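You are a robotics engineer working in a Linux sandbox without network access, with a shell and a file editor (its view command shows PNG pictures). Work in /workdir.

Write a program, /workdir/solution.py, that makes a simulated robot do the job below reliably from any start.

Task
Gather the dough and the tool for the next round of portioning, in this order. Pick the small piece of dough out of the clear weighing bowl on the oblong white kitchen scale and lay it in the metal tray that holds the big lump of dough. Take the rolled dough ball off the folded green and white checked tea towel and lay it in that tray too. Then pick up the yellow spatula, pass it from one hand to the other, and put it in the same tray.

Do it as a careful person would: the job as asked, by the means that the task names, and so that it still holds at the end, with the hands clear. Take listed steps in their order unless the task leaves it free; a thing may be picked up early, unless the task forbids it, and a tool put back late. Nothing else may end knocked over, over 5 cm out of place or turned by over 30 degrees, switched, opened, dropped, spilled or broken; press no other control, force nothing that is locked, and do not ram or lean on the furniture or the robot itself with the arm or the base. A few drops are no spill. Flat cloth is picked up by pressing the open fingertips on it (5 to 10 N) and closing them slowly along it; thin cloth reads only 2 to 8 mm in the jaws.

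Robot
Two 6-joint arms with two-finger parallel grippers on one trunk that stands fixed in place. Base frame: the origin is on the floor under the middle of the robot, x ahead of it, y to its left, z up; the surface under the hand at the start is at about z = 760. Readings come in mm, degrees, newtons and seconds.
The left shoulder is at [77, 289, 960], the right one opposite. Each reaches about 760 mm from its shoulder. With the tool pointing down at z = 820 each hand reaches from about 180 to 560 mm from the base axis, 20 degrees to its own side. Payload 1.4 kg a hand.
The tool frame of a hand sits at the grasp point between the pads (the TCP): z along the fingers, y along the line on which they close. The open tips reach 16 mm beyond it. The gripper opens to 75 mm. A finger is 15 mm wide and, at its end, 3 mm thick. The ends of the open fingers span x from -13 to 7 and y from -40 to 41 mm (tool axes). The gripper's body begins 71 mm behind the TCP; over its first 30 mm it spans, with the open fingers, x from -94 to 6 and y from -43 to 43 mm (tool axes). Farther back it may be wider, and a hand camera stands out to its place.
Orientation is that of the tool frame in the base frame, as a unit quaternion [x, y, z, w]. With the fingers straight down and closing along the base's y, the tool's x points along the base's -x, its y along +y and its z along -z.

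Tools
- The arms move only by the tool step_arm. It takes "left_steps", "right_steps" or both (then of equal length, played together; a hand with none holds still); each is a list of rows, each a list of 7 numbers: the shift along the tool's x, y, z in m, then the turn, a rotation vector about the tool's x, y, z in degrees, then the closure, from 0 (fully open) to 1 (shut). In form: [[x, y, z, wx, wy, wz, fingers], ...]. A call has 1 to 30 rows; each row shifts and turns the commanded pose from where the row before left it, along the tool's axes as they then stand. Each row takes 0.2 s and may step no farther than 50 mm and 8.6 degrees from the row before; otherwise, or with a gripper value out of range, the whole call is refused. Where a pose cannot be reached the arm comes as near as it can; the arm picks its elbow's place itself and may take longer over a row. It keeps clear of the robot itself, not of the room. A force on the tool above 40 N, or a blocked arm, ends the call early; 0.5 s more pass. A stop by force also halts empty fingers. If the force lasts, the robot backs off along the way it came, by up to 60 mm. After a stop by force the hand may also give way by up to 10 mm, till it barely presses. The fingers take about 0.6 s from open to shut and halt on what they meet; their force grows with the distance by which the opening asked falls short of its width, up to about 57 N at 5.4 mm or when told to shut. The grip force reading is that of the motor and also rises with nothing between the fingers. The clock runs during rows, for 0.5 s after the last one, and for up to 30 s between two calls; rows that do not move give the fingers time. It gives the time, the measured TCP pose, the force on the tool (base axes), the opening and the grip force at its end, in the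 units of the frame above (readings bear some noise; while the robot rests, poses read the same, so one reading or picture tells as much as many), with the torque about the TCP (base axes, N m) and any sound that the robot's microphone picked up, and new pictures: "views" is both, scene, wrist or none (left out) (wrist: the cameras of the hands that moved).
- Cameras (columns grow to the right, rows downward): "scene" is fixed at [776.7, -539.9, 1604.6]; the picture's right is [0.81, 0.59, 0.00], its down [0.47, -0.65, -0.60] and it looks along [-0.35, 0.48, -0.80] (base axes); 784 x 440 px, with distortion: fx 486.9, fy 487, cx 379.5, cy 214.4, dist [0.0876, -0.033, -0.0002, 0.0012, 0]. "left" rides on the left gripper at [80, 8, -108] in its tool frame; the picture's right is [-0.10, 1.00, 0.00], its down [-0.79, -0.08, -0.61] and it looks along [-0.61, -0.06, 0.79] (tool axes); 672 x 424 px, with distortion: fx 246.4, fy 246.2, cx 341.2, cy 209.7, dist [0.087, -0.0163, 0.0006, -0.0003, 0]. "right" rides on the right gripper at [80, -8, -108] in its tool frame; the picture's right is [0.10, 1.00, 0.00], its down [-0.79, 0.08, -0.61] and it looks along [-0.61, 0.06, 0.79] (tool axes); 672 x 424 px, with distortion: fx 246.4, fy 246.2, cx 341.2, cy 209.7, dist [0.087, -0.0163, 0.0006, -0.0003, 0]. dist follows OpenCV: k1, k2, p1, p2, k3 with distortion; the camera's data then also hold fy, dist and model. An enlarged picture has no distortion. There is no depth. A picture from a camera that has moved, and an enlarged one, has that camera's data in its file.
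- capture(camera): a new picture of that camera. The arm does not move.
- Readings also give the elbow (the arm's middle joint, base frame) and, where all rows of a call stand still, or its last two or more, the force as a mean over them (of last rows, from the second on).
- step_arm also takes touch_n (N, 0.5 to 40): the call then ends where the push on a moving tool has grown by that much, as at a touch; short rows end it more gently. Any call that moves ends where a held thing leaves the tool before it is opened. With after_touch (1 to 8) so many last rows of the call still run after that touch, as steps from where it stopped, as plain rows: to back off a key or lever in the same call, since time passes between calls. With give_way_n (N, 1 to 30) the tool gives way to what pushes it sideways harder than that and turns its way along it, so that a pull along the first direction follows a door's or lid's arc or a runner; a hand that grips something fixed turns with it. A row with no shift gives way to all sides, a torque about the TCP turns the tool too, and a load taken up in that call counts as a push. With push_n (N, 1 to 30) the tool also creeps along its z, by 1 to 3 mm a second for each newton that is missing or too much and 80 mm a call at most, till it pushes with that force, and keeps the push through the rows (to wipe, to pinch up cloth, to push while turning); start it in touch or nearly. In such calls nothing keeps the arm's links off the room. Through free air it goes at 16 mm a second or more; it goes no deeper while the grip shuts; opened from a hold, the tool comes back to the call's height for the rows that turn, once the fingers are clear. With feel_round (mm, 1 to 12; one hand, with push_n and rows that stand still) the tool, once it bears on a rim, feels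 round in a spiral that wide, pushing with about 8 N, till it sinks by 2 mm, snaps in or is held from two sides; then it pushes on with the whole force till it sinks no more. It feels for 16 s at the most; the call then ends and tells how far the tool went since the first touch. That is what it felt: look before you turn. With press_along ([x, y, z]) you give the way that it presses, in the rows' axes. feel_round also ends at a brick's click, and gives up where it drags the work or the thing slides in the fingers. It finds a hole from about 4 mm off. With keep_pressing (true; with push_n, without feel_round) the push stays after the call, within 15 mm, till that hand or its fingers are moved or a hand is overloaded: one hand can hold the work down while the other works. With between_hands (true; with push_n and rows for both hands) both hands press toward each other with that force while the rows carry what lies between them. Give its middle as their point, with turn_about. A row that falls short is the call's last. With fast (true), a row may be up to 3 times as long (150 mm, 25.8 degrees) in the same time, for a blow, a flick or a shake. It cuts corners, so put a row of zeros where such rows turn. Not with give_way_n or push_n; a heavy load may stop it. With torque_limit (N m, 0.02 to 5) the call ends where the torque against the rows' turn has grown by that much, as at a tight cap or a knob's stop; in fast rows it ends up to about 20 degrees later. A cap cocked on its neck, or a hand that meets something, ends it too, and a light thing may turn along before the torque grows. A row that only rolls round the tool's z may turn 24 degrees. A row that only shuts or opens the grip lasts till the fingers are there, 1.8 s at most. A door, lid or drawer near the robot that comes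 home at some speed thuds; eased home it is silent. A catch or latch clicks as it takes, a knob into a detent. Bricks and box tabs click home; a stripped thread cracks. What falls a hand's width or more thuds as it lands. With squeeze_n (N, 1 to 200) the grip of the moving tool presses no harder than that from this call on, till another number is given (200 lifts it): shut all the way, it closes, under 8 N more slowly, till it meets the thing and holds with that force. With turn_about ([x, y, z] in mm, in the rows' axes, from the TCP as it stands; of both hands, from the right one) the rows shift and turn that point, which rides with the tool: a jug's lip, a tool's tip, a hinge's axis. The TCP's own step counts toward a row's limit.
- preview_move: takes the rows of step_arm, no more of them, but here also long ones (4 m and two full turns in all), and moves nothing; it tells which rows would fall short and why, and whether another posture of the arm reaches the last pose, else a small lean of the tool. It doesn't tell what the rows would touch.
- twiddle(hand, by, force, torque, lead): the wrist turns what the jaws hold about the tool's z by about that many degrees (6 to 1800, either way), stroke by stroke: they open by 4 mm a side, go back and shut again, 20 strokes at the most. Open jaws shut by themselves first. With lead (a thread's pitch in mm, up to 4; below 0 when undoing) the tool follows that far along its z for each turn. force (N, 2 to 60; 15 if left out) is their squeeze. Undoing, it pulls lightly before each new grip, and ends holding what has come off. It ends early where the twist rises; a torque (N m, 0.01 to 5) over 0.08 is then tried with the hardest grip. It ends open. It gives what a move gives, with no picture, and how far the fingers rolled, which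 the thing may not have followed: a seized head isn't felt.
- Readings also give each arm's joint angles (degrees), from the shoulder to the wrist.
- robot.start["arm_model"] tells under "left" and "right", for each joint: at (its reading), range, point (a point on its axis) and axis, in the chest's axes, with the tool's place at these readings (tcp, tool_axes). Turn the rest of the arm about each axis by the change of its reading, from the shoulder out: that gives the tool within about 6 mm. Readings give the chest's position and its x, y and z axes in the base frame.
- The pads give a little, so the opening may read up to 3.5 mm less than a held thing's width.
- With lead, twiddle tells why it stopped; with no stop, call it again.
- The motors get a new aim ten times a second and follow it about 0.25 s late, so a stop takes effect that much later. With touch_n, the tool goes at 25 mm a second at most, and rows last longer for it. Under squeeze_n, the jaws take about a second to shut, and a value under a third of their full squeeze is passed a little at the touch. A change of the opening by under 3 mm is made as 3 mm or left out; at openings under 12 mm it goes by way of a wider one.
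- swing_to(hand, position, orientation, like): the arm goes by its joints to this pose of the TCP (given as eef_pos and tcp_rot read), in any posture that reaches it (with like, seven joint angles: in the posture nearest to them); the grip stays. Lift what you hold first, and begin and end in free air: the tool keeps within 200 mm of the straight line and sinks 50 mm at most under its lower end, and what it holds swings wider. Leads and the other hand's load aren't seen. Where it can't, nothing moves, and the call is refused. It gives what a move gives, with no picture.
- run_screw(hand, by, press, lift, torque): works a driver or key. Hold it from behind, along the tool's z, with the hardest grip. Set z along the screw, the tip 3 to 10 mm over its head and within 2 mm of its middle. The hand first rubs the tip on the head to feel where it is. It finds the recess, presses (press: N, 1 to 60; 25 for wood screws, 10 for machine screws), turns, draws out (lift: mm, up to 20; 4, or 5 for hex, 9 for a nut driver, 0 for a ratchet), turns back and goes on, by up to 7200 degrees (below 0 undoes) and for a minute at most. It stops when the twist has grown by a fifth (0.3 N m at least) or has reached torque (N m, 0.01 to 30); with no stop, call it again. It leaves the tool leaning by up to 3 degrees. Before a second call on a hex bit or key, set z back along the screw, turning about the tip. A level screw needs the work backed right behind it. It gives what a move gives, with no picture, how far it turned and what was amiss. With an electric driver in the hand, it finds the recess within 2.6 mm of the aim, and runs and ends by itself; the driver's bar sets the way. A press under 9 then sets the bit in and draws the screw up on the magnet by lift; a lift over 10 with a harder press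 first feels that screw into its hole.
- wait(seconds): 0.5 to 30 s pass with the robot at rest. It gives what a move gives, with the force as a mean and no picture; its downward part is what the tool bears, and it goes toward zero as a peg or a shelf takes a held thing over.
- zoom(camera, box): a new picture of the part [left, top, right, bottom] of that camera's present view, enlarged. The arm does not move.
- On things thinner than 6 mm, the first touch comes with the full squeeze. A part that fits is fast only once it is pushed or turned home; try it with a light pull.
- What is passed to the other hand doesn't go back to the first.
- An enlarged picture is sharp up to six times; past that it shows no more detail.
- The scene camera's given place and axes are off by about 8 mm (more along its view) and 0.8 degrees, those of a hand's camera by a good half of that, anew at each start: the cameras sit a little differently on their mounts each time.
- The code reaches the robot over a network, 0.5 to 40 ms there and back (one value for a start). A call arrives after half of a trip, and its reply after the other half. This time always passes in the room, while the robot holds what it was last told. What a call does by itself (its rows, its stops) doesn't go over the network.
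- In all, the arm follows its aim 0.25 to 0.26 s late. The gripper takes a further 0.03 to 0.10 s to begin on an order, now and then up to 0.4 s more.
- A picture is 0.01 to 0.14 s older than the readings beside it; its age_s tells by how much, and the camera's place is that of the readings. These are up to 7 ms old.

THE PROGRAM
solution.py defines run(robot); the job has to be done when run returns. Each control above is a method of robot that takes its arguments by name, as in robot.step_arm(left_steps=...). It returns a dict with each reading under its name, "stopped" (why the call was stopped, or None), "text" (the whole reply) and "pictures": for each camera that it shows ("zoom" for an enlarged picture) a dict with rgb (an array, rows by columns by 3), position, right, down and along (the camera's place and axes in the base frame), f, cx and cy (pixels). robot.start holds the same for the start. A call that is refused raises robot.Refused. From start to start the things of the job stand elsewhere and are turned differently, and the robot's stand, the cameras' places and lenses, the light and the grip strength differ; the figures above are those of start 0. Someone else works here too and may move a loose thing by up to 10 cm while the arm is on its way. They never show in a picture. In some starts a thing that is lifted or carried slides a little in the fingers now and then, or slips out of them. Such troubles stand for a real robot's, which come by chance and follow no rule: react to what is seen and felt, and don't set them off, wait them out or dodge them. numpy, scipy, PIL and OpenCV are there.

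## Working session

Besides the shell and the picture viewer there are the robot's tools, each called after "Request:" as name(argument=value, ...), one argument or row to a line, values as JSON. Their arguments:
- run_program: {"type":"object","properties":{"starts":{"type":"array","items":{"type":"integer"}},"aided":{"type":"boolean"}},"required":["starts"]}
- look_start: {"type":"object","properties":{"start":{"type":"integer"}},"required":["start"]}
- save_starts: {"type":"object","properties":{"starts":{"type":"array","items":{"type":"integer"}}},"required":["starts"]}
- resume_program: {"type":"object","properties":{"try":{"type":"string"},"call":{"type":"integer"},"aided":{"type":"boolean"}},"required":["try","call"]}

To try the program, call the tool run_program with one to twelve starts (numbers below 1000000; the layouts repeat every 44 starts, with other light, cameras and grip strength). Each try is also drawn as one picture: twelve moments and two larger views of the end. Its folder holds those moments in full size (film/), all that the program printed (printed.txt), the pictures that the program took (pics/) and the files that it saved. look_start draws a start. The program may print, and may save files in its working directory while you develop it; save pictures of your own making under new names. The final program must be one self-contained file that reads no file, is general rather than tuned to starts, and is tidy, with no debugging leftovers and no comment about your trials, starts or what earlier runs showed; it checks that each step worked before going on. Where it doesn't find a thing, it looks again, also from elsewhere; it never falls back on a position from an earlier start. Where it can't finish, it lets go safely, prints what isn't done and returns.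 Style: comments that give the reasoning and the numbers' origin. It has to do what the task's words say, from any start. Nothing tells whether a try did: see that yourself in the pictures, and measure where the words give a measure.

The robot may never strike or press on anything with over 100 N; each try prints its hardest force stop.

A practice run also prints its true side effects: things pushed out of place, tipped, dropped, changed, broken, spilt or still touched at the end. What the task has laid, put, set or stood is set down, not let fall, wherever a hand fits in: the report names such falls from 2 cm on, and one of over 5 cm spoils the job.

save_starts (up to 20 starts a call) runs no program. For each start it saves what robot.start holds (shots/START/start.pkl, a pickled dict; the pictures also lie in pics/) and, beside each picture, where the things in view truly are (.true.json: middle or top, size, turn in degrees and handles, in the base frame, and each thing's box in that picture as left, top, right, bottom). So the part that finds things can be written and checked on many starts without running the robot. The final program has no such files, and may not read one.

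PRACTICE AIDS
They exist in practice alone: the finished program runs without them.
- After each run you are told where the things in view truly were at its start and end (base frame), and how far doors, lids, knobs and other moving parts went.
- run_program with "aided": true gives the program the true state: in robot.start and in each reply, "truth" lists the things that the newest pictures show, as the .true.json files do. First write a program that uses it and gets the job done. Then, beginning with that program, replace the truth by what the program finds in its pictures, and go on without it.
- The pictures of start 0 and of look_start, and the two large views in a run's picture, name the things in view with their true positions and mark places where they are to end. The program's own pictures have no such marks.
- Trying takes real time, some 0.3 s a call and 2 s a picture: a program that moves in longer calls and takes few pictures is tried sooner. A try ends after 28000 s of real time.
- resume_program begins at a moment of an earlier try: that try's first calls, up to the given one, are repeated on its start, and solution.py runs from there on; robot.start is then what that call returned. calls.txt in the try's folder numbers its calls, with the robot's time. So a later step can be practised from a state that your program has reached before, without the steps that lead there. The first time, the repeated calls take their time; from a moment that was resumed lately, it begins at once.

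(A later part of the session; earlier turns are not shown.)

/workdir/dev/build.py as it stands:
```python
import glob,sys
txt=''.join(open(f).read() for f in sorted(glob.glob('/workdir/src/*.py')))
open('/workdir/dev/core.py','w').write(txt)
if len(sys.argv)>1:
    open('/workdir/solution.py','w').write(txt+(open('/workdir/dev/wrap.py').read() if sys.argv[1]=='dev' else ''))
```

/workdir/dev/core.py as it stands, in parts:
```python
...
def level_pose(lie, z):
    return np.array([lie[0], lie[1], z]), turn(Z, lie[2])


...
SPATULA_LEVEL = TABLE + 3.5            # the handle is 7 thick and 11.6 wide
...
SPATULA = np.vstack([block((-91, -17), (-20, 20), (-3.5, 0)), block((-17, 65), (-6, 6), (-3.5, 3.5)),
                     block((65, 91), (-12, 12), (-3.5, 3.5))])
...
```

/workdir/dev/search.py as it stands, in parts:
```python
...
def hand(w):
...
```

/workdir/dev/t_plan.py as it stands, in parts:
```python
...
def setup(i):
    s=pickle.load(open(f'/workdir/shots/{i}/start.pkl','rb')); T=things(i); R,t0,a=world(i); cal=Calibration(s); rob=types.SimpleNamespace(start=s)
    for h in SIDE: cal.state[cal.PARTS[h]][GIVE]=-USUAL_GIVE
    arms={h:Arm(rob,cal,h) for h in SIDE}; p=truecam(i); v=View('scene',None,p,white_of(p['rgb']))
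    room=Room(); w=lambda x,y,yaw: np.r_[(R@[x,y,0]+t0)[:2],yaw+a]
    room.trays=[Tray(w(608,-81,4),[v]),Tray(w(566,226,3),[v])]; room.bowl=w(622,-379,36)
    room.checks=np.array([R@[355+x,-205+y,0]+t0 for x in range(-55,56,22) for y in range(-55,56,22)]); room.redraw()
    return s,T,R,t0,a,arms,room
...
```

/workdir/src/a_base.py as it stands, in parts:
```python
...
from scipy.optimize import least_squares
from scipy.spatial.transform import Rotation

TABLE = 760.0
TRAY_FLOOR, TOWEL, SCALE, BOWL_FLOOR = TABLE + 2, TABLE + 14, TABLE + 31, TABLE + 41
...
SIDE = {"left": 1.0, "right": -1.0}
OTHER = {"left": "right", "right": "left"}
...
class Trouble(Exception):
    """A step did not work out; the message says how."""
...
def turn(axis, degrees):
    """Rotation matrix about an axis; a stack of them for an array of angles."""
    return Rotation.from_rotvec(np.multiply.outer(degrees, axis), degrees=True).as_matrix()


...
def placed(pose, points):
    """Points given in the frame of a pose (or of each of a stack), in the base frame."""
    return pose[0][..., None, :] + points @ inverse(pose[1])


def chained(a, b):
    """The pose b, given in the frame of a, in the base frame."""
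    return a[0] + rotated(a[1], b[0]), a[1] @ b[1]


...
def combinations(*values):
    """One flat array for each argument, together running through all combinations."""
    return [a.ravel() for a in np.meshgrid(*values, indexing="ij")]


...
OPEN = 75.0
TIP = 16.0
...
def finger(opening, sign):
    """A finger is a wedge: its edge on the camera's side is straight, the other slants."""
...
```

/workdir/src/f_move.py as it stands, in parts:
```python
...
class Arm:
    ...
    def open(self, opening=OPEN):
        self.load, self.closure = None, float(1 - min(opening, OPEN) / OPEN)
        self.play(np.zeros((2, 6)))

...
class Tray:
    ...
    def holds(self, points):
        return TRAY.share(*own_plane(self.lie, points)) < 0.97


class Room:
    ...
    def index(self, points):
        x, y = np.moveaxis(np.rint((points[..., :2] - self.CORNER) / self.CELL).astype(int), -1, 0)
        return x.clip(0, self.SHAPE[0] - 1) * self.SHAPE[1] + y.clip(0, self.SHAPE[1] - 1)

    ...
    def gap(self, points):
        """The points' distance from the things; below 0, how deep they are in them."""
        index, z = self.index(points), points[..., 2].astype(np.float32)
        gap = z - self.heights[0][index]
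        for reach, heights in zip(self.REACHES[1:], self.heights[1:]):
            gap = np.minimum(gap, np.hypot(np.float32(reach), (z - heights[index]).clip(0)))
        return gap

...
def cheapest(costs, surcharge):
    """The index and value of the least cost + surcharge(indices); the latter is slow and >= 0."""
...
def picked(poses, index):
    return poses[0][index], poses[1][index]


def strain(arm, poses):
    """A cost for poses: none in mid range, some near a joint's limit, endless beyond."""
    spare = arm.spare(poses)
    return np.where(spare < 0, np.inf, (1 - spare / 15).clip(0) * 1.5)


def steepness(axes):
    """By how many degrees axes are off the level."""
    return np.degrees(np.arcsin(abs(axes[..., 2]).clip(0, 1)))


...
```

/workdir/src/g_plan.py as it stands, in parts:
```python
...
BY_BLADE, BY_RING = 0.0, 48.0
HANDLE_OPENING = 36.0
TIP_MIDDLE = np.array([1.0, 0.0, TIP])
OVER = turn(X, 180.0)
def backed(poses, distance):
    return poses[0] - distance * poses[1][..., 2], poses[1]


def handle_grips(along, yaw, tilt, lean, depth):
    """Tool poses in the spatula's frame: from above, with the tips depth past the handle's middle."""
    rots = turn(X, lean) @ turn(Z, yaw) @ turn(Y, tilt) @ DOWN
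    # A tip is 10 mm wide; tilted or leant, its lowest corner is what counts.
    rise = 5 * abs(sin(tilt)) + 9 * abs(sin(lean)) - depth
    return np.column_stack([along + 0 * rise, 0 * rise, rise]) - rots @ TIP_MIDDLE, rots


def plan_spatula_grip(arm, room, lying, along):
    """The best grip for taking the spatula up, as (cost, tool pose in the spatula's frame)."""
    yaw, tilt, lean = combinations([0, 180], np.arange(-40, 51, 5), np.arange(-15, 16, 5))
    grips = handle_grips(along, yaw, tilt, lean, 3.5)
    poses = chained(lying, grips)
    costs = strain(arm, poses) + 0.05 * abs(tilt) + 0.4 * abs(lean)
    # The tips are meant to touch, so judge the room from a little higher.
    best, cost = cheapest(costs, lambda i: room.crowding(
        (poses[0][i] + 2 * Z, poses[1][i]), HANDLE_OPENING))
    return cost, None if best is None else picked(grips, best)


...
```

View /workdir/dev/m1.png

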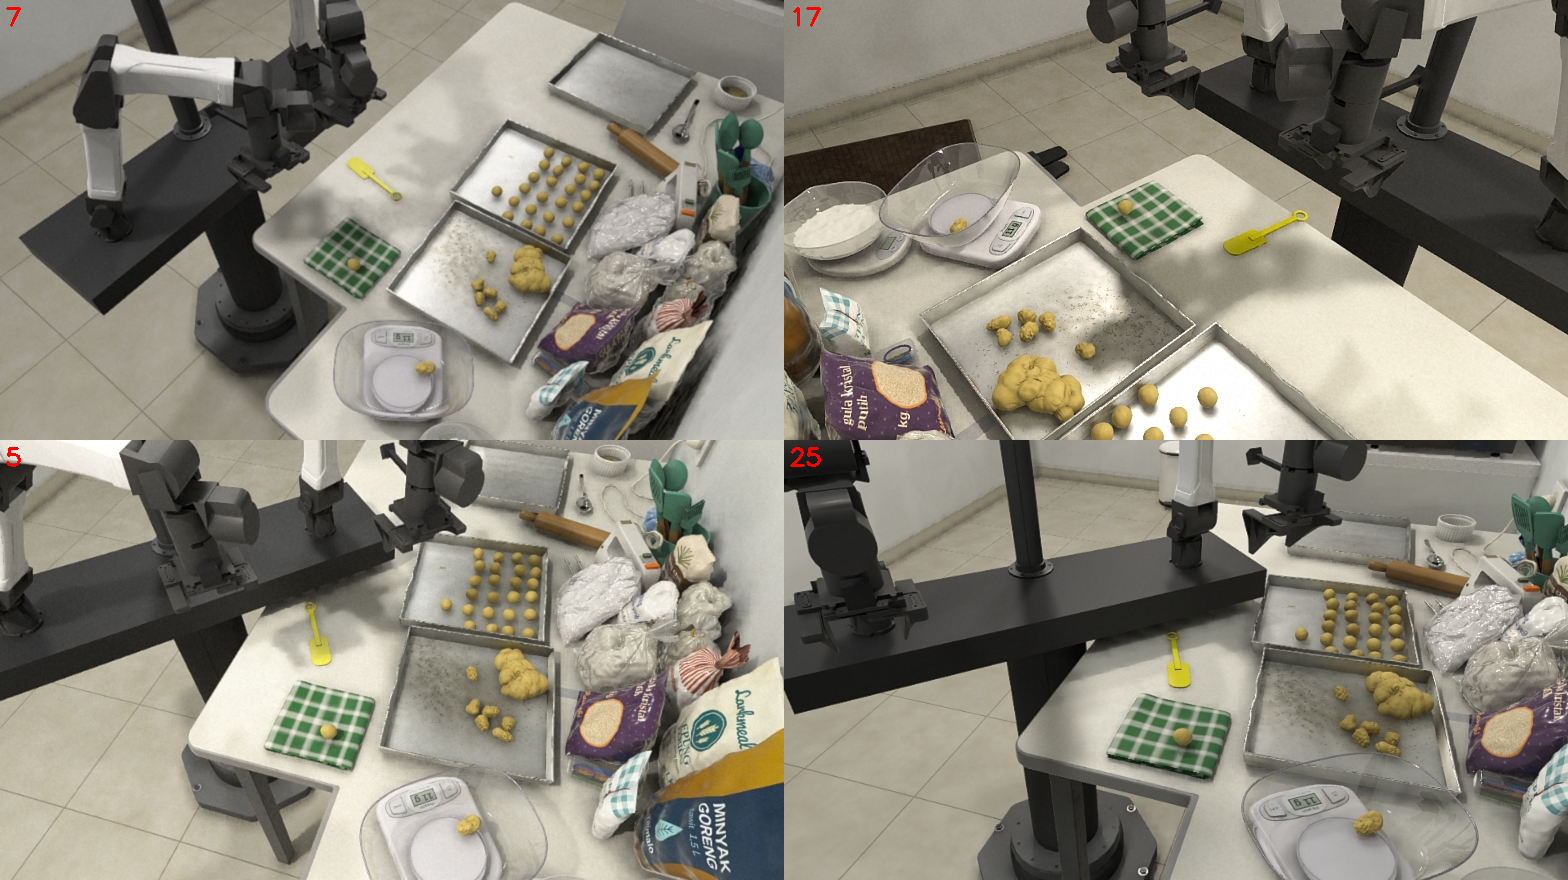

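```bash
cd /workdir && python - <<'EOF'
t=open('src/g_plan.py').read()
i=t.index('def plan_spatula_grip')
t=t[:i]+'''def plan_spatula_grip(arm, room, lying, along, yaw):
    """The best grip for taking the spatula up, as (cost, tool pose in the spatula's frame)."""
    tilt, lean = combinations(np.arange(-30, 51, 5), np.arange(-15, 16, 5))
    grips = handle_grips(along, yaw + 0 * tilt, tilt, lean, 3.5)
    poses = chained(lying, grips)
    costs = strain(arm, poses) + 0.05 * abs(tilt) + 0.4 * abs(lean)
    # The tips are meant to touch, so judge the room from a little higher.
    best, cost = cheapest(costs, lambda i: room.crowding(
        (poses[0][i] + 2 * Z, poses[1][i]), HANDLE_OPENING))
    return cost, None if best is None else picked(grips, best)


def spatula_beds(room, tray):
    """The poses in which the spatula fits on the tray's bare floor, and their costs."""
    x, y, yaw = combinations(*[np.arange(-104.0, 105, 13)] * 2, np.arange(0, 360, 15))
    beds = chained(level_pose(tray.lie, TRAY_FLOOR + 3.5),
                   (np.column_stack([x, y, 0 * x]), turn(Z, yaw)))
    outline = placed(beds, SPATULA[SPATULA[:, 2] < -3])
    inside = tray.holds(outline.reshape(-1, 3)).reshape(outline.shape[:2])
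    space = (inside * room.space(outline)).min(1)
    return picked(beds, space > 3), 0.3 * (20 - space[space > 3]).clip(0)


def plan_spatula_place(arm, room, beds, grip):
    """The best pose of the hand for laying the spatula down, as (cost, pose).

    Held from below, it is laid face down. Far out the hand has to lean, and sets the blade
    down on an edge, which leaves it 10 mm to tip at the most.
    """
    if not len(beds[1]):
        return np.inf, None
    which, roll = combinations(np.arange(len(beds[1])), np.arange(-30, 31, 10))
    lying = chained(picked(beds[0], which), (np.zeros(3), turn(X, roll + 180 * (grip[1][2, 2] > 0))))
    tips = np.column_stack(combinations([-4, 6.5], [-13, 13], [TIP]))
    blade = np.column_stack(combinations([-50], [-20, 20], [-2.5, 2.5]))
    lowest = placed(lying, np.vstack([placed(grip, tips), blade]))[..., 2].min(1)
    poses = chained((lying[0] + np.outer(TRAY_FLOOR + 1.5 - lowest, Z), lying[1]), grip)
    costs = strain(arm, poses) + beds[1][which] + 0.12 * abs(roll)
    best, cost = cheapest(costs, lambda i: room.crowding(picked(poses, i), 20.0))
    return cost, None if best is None else picked(poses, best)


def taking_grips(giving):
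    """Grips from the other face, by the handle's other end, as (cost, grip).

    The tips go 5 mm past the handle, and have to stay 15 mm from the giving fingers.
    """
    def fingers(grip):
        return placed(grip, np.vstack([finger(12, 1), finger(12, -1)]))

    by_ring = placed(giving, TIP_MIDDLE[None])[0, 0] < (BY_BLADE + BY_RING) / 2
    face = np.zeros(3), OVER if giving[1][2, 2] < 0 else np.eye(3)
    for yaw, tilt in itertools.product([0, 180], range(-20, 41, 10)):
        grip = chained(face, picked(handle_grips(
            BY_RING if by_ring else BY_BLADE, *np.array([[yaw], [tilt], [0]]), 8.5), 0))
        if cdist(fingers(grip), fingers(giving)).min() > 15:
            # The camera sees 90 mm of the spatula on its own side of the fingers, 170 mm beyond.
            yield 0.04 * abs(tilt) + 1.0 * (by_ring and grip[1][0, 0] < 0), grip


def plan_meeting(giver, taker, room, giving, taking):
    """Where the hands meet, face to face in front of the robot: (cost, the spatula's pose)."""
    x, y, z, swing, dip, spin = combinations(
        np.arange(300, 501, 50), np.arange(-120, 121, 60), [100, 135, 170],
        *[np.arange(-40, 41, 20)] * 2, np.arange(0, 360, 30))
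    rots = turn(Z, swing) @ turn(X, dip - 90 * SIDE[giver.hand]) @ turn(Z, spin)
    meetings = np.column_stack([x, y, TABLE + z]), rots @ OVER if giving[1][2, 2] > 0 else rots
    costs = 0.02 * (z - 100) + 0.01 * (abs(swing) + abs(dip)) + 0.005 * (abs(y) + abs(x - 350))
    stops = [(arm, backed(grip, back)) for arm, grip in ((giver, giving), (taker, taking))
             for back in (0, STANDOFF)]
    for arm, grip in stops:
        left = np.isfinite(costs)
        if left.any():
            costs[left] += strain(arm, chained(picked(meetings, left), grip), least=4)

    def crowding(i):                   # with 25 mm to spare below, since the hands swing in
        lower = meetings[0][i] - 25 * Z, meetings[1][i]
        return (10 - room.gap(placed(lower, SPATULA)).min(1)).clip(0) + sum(
            room.crowding(chained(lower, grip), OPEN) for _, grip in stops)

    best, cost = cheapest(costs, crowding)
    return cost, None if best is None else picked(meetings, best)


def plan_pass(room, beds, givings):
    """The best of some (cost, giver, taker, giving grip), with all that follows from it.

    Returns the giver, its grip, the taker's grip and the spatula's pose where they meet.
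    """
    options = [(cost + more, giver, taker, giving, taking) for cost, giver, taker, giving in givings
               if giving is not None for more, taking in taking_grips(giving)]
    least, best = np.inf, None
    for cost, giver, taker, giving, taking in sorted(options, key=lambda option: option[0]):
        if cost + 2 < least:           # no meeting is free, so don't hunt for gains under 2
            cost += plan_spatula_place(taker, room, beds, taking)[0]
        if cost + 2 < least:
            more, meeting = plan_meeting(giver, taker, room, giving, taking)
            if cost + more < least:
                least, best = cost + more, (giver, giving, taking, meeting)
    if least > 30:
        raise Trouble("the hands can't both pass the spatula on and reach the tray with it")
    return best
'''
t=t.replace("HANDLE_OPENING = 36.0\n","HANDLE_OPENING, STANDOFF = 36.0, 55.0\n")
open('src/g_plan.py','w').write(t)
def sub(f,a,b):
    t=open(f).read(); assert t.count(a)==1,(f,a); open(f,'w').write(t.replace(a,b))
sub('src/f_move.py','''def strain(arm, poses):''','''def strain(arm, poses, least=0.0):''')
sub('src/f_move.py','''np.where(spare < 0, np.inf''','''np.where(spare < least, np.inf''')
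sub('src/a_base.py','''from scipy.spatial.transform''','''from scipy.spatial.distance import cdist
from scipy.spatial.transform''')
EOF
cat > dev/t_spplan.py <<'EOF'
from t_plan import *
for i in (list(map(int,sys.argv[1:])) or range(40)):
    s,T,R,t0,a,arms,room=setup(i); t=time.time(); o=[]
    sp=T['spatula']; lying=level_pose([*sp['centre'][:2],sp['yaw']+180],SPATULA_LEVEL)
    beds=spatula_beds(room,room.trays[0])
    G=[(c,arms[g],arms[OTHER[g]],gv) for g in SIDE for al in (BY_BLADE,BY_RING) for yaw in (0,180) for c,gv in [plan_spatula_grip(arms[g],room,lying,al,yaw)]]
    try: giver,giving,taking,meeting=plan_pass(room,beds,G)
    except Trouble as e: print(i,e,time.time()-t); continue
    t=time.time()-t; taker=arms[OTHER[giver.hand]]
    c1=[g[0] for g in G if g[3] is giving][0]; c2,pl=plan_spatula_place(taker,room,beds,taking); c3=plan_meeting(giver,taker,room,giving,taking)[0]
    print('%2d'%i,giver.hand[0],'%4.1f %4.1f %4.1f'%(c1,c2,c3),'give',giving[0][0].round(),(90-steepness(giving[1][:,2])).round(),'take',taking[0][0].round(),(90-steepness(taking[1][:,2])).round(),'meet',meeting[0],meeting[1][:,0].round(1)*10,meeting[1][:,2].round(1)*10,'roll',steepness(pl[1][:,1]).round(),round(t,1),flush=True)
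EOF
python dev/build.py && cd dev && python t_spplan.py
```

```text
 0 l  0.0  0.0  2.4 give 49.0 0.0 take 5.0 20.0 meet [ 350. -120.  930.] [-0. -0. 10.] [ 0. 10.  0.] roll 0.0 2.5
 1 l  0.2  0.0  2.2 give 46.0 5.0 take -6.0 20.0 meet [450. -60. 930.] [ 9.  0. -5.] [ 0. 10.  0.] roll 0.0 2.6
 2 l  0.0  0.0  2.4 give 49.0 0.0 take 5.0 20.0 meet [ 350. -120.  930.] [-0. -0. 10.] [ 0. 10.  0.] roll 0.0 2.3
 3 l  0.0  0.0  1.4 give 47.0 0.0 take -9.0 30.0 meet [350.   0. 895.] [ 0.  3. -9.] [0. 9. 3.] roll 0.0 2.4
 4 l  0.0  1.2  2.4 give 49.0 0.0 take 5.0 20.0 meet [ 350. -120.  930.] [-0. -0. 10.] [ 0. 10.  0.] roll 10.0 2.7
 5 r  0.9  0.0  3.1 give 47.0 0.0 take -5.0 20.0 meet [450.  60. 930.] [ 9. -0. -5.] [  0. -10.   0.] roll 0.0 2.3
 6 l  0.0  0.0  2.4 give 49.0 0.0 take 5.0 20.0 meet [ 350. -120.  930.] [-0. -0. 10.] [ 0. 10.  0.] roll 0.0 2.9
 7 r  3.9  2.4  1.9 give -8.0 25.0 take 47.0 0.0 meet [400.   0. 895.] [-4.  4. -8.] [-3. -9. -3.] roll 20.0 1.6
 8 l  0.0  0.0  1.4 give 47.0 0.0 take -9.0 30.0 meet [350.   0. 895.] [ 0.  3. -9.] [0. 9. 3.] roll 0.0 2.7
 9 l  0.0  0.0  1.4 give 47.0 0.0 take -9.0 30.0 meet [350.   0. 895.] [ 0.  3. -9.] [0. 9. 3.] roll 0.0 2.7
10 l  0.0  1.2  2.7 give 1.0 0.0 take 53.0 20.0 meet [500. -60. 895.] [-9. -0.  5.] [ 0. 10.  0.] roll 10.0 3.3
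11 l  0.0  0.0  2.4 give 49.0 0.0 take 5.0 20.0 meet [ 350. -120.  930.] [-0. -0. 10.] [ 0. 10.  0.] roll 0.0 2.5
12 l  0.0  0.0  2.4 give 49.0 0.0 take 5.0 20.0 meet [ 350. -120.  930.] [-0. -0. 10.] [ 0. 10.  0.] roll 0.0 2.2
13 l  0.2  0.0  1.9 give -2.0 5.0 take 44.0 10.0 meet [350.   0. 930.] [ 5.  0. -9.] [ 0. 10.  0.] roll 0.0 1.4
14 l  0.2  1.8  2.2 give 46.0 5.0 take -6.0 20.0 meet [450. -60. 930.] [ 9.  0. -5.] [ 0. 10.  0.] roll 10.0 3.1
15 l  0.0  0.0  2.4 give 49.0 0.0 take 5.0 20.0 meet [ 350. -120.  930.] [-0. -0. 10.] [ 0. 10.  0.] roll 0.0 2.4
16 l  0.0  0.0  1.4 give 47.0 0.0 take -9.0 30.0 meet [350.   0. 895.] [ 0.  3. -9.] [0. 9. 3.] roll 0.0 2.3
17 l  0.0  2.6  2.6 give 47.0 0.0 take -6.0 20.0 meet [400.  60. 930.] [ 0.  3. -9.] [0. 9. 3.] roll 20.0 2.2
18 l  0.0  0.0  2.4 give 49.0 0.0 take 5.0 20.0 meet [ 350. -120.  930.] [-0. -0. 10.] [ 0. 10.  0.] roll 0.0 2.3
19 l  0.0  0.0  1.4 give 47.0 0.0 take -9.0 30.0 meet [350.   0. 895.] [ 0.  3. -9.] [0. 9. 3.] roll 0.0 3.4
20 l  0.0  0.0  2.4 give 49.0 0.0 take 5.0 20.0 meet [ 350. -120.  930.] [-0. -0. 10.] [ 0. 10.  0.] roll 0.0 3.6
21 l  0.0  0.9  2.6 give 47.0 0.0 take -6.0 20.0 meet [400.  60. 930.] [ 0.  3. -9.] [0. 9. 3.] roll 0.0 3.8
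22 l  0.2  0.0  2.5 give 48.0 5.0 take -6.0 20.0 meet [400. 120. 930.] [ 0.  3. -9.] [0. 9. 3.] roll 0.0 3.5
23 l  0.0  0.0  1.4 give 47.0 0.0 take -9.0 30.0 meet [350.   0. 895.] [ 0.  3. -9.] [0. 9. 3.] roll 0.0 2.3
24 l  0.0  0.0  1.4 give 47.0 0.0 take -9.0 30.0 meet [350.   0. 895.] [ 0.  3. -9.] [0. 9. 3.] roll 0.0 2.4
25 r  1.0  0.0  2.4 give -5.0 20.0 take 44.0 10.0 meet [400. -60. 930.] [ 9. -0. -5.] [  0. -10.   0.] roll 0.0 3.1
26 l  0.5  0.2  1.6 give 44.0 10.0 take -4.0 10.0 meet [350.   0. 930.] [ 5.  0. -9.] [ 0. 10.  0.] roll 0.0 1.8
27 l  0.0  0.0  1.4 give 47.0 0.0 take -9.0 30.0 meet [350.   0. 895.] [ 0.  3. -9.] [0. 9. 3.] roll 0.0 3.6
28 l  0.0  0.0  1.8 give 49.0 0.0 take 5.0 20.0 meet [ 350. -120.  895.] [-0. -0. 10.] [ 0. 10.  0.] roll 0.0 2.5
29 l  0.0  0.0  1.4 give 47.0 0.0 take -9.0 30.0 meet [350.   0. 895.] [ 0.  3. -9.] [0. 9. 3.] roll 0.0 2.8
30 l  0.0  0.0  1.4 give 47.0 0.0 take -9.0 30.0 meet [350.   0. 895.] [ 0.  3. -9.] [0. 9. 3.] roll 0.0 2.8
31 l  1.0  0.0  2.7 give -6.0 20.0 take 47.0 0.0 meet [450.  60. 930.] [ 9.  0. -5.] [ 0. 10.  0.] roll 0.0 1.7
32 r  0.2  0.0  3.3 give 48.0 5.0 take 2.0 10.0 meet [500.   0. 895.] [-10.   0.   0.] [  0. -10.   0.] roll 0.0 1.8
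33 l  0.0  0.0  1.4 give 47.0 0.0 take -9.0 30.0 meet [350.   0. 895.] [ 0.  3. -9.] [0. 9. 3.] roll 0.0 2.8
34 l  0.6  0.0  3.4 give 2.0 10.0 take 50.0 10.0 meet [500.   0. 930.] [-10.   0.  -0.] [ 0. 10.  0.] roll 0.0 1.9
35 l  0.0  1.2  1.8 give 49.0 0.0 take 5.0 20.0 meet [ 350. -120.  895.] [-0. -0. 10.] [ 0. 10.  0.] roll 10.0 2.2
36 l  0.0  0.0  1.8 give 49.0 0.0 take 5.0 20.0 meet [ 350. -120.  895.] [-0. -0. 10.] [ 0. 10.  0.] roll 0.0 2.0
37 l  0.0  0.0  2.4 give 49.0 0.0 take 5.0 20.0 meet [ 350. -120.  930.] [-0. -0. 10.] [ 0. 10.  0.] roll 0.0 3.7
38 l  0.0  0.0  1.4 give 47.0 0.0 take -9.0 30.0 meet [350.   0. 895.] [ 0.  3. -9.] [0. 9. 3.] roll 0.0 3.2
39 l  0.0  0.0  1.4 give 47.0 0.0 take -9.0 30.0 meet [350.   0. 895.] [ 0.  3. -9.] [0. 9. 3.] roll 0.0 2.2
```

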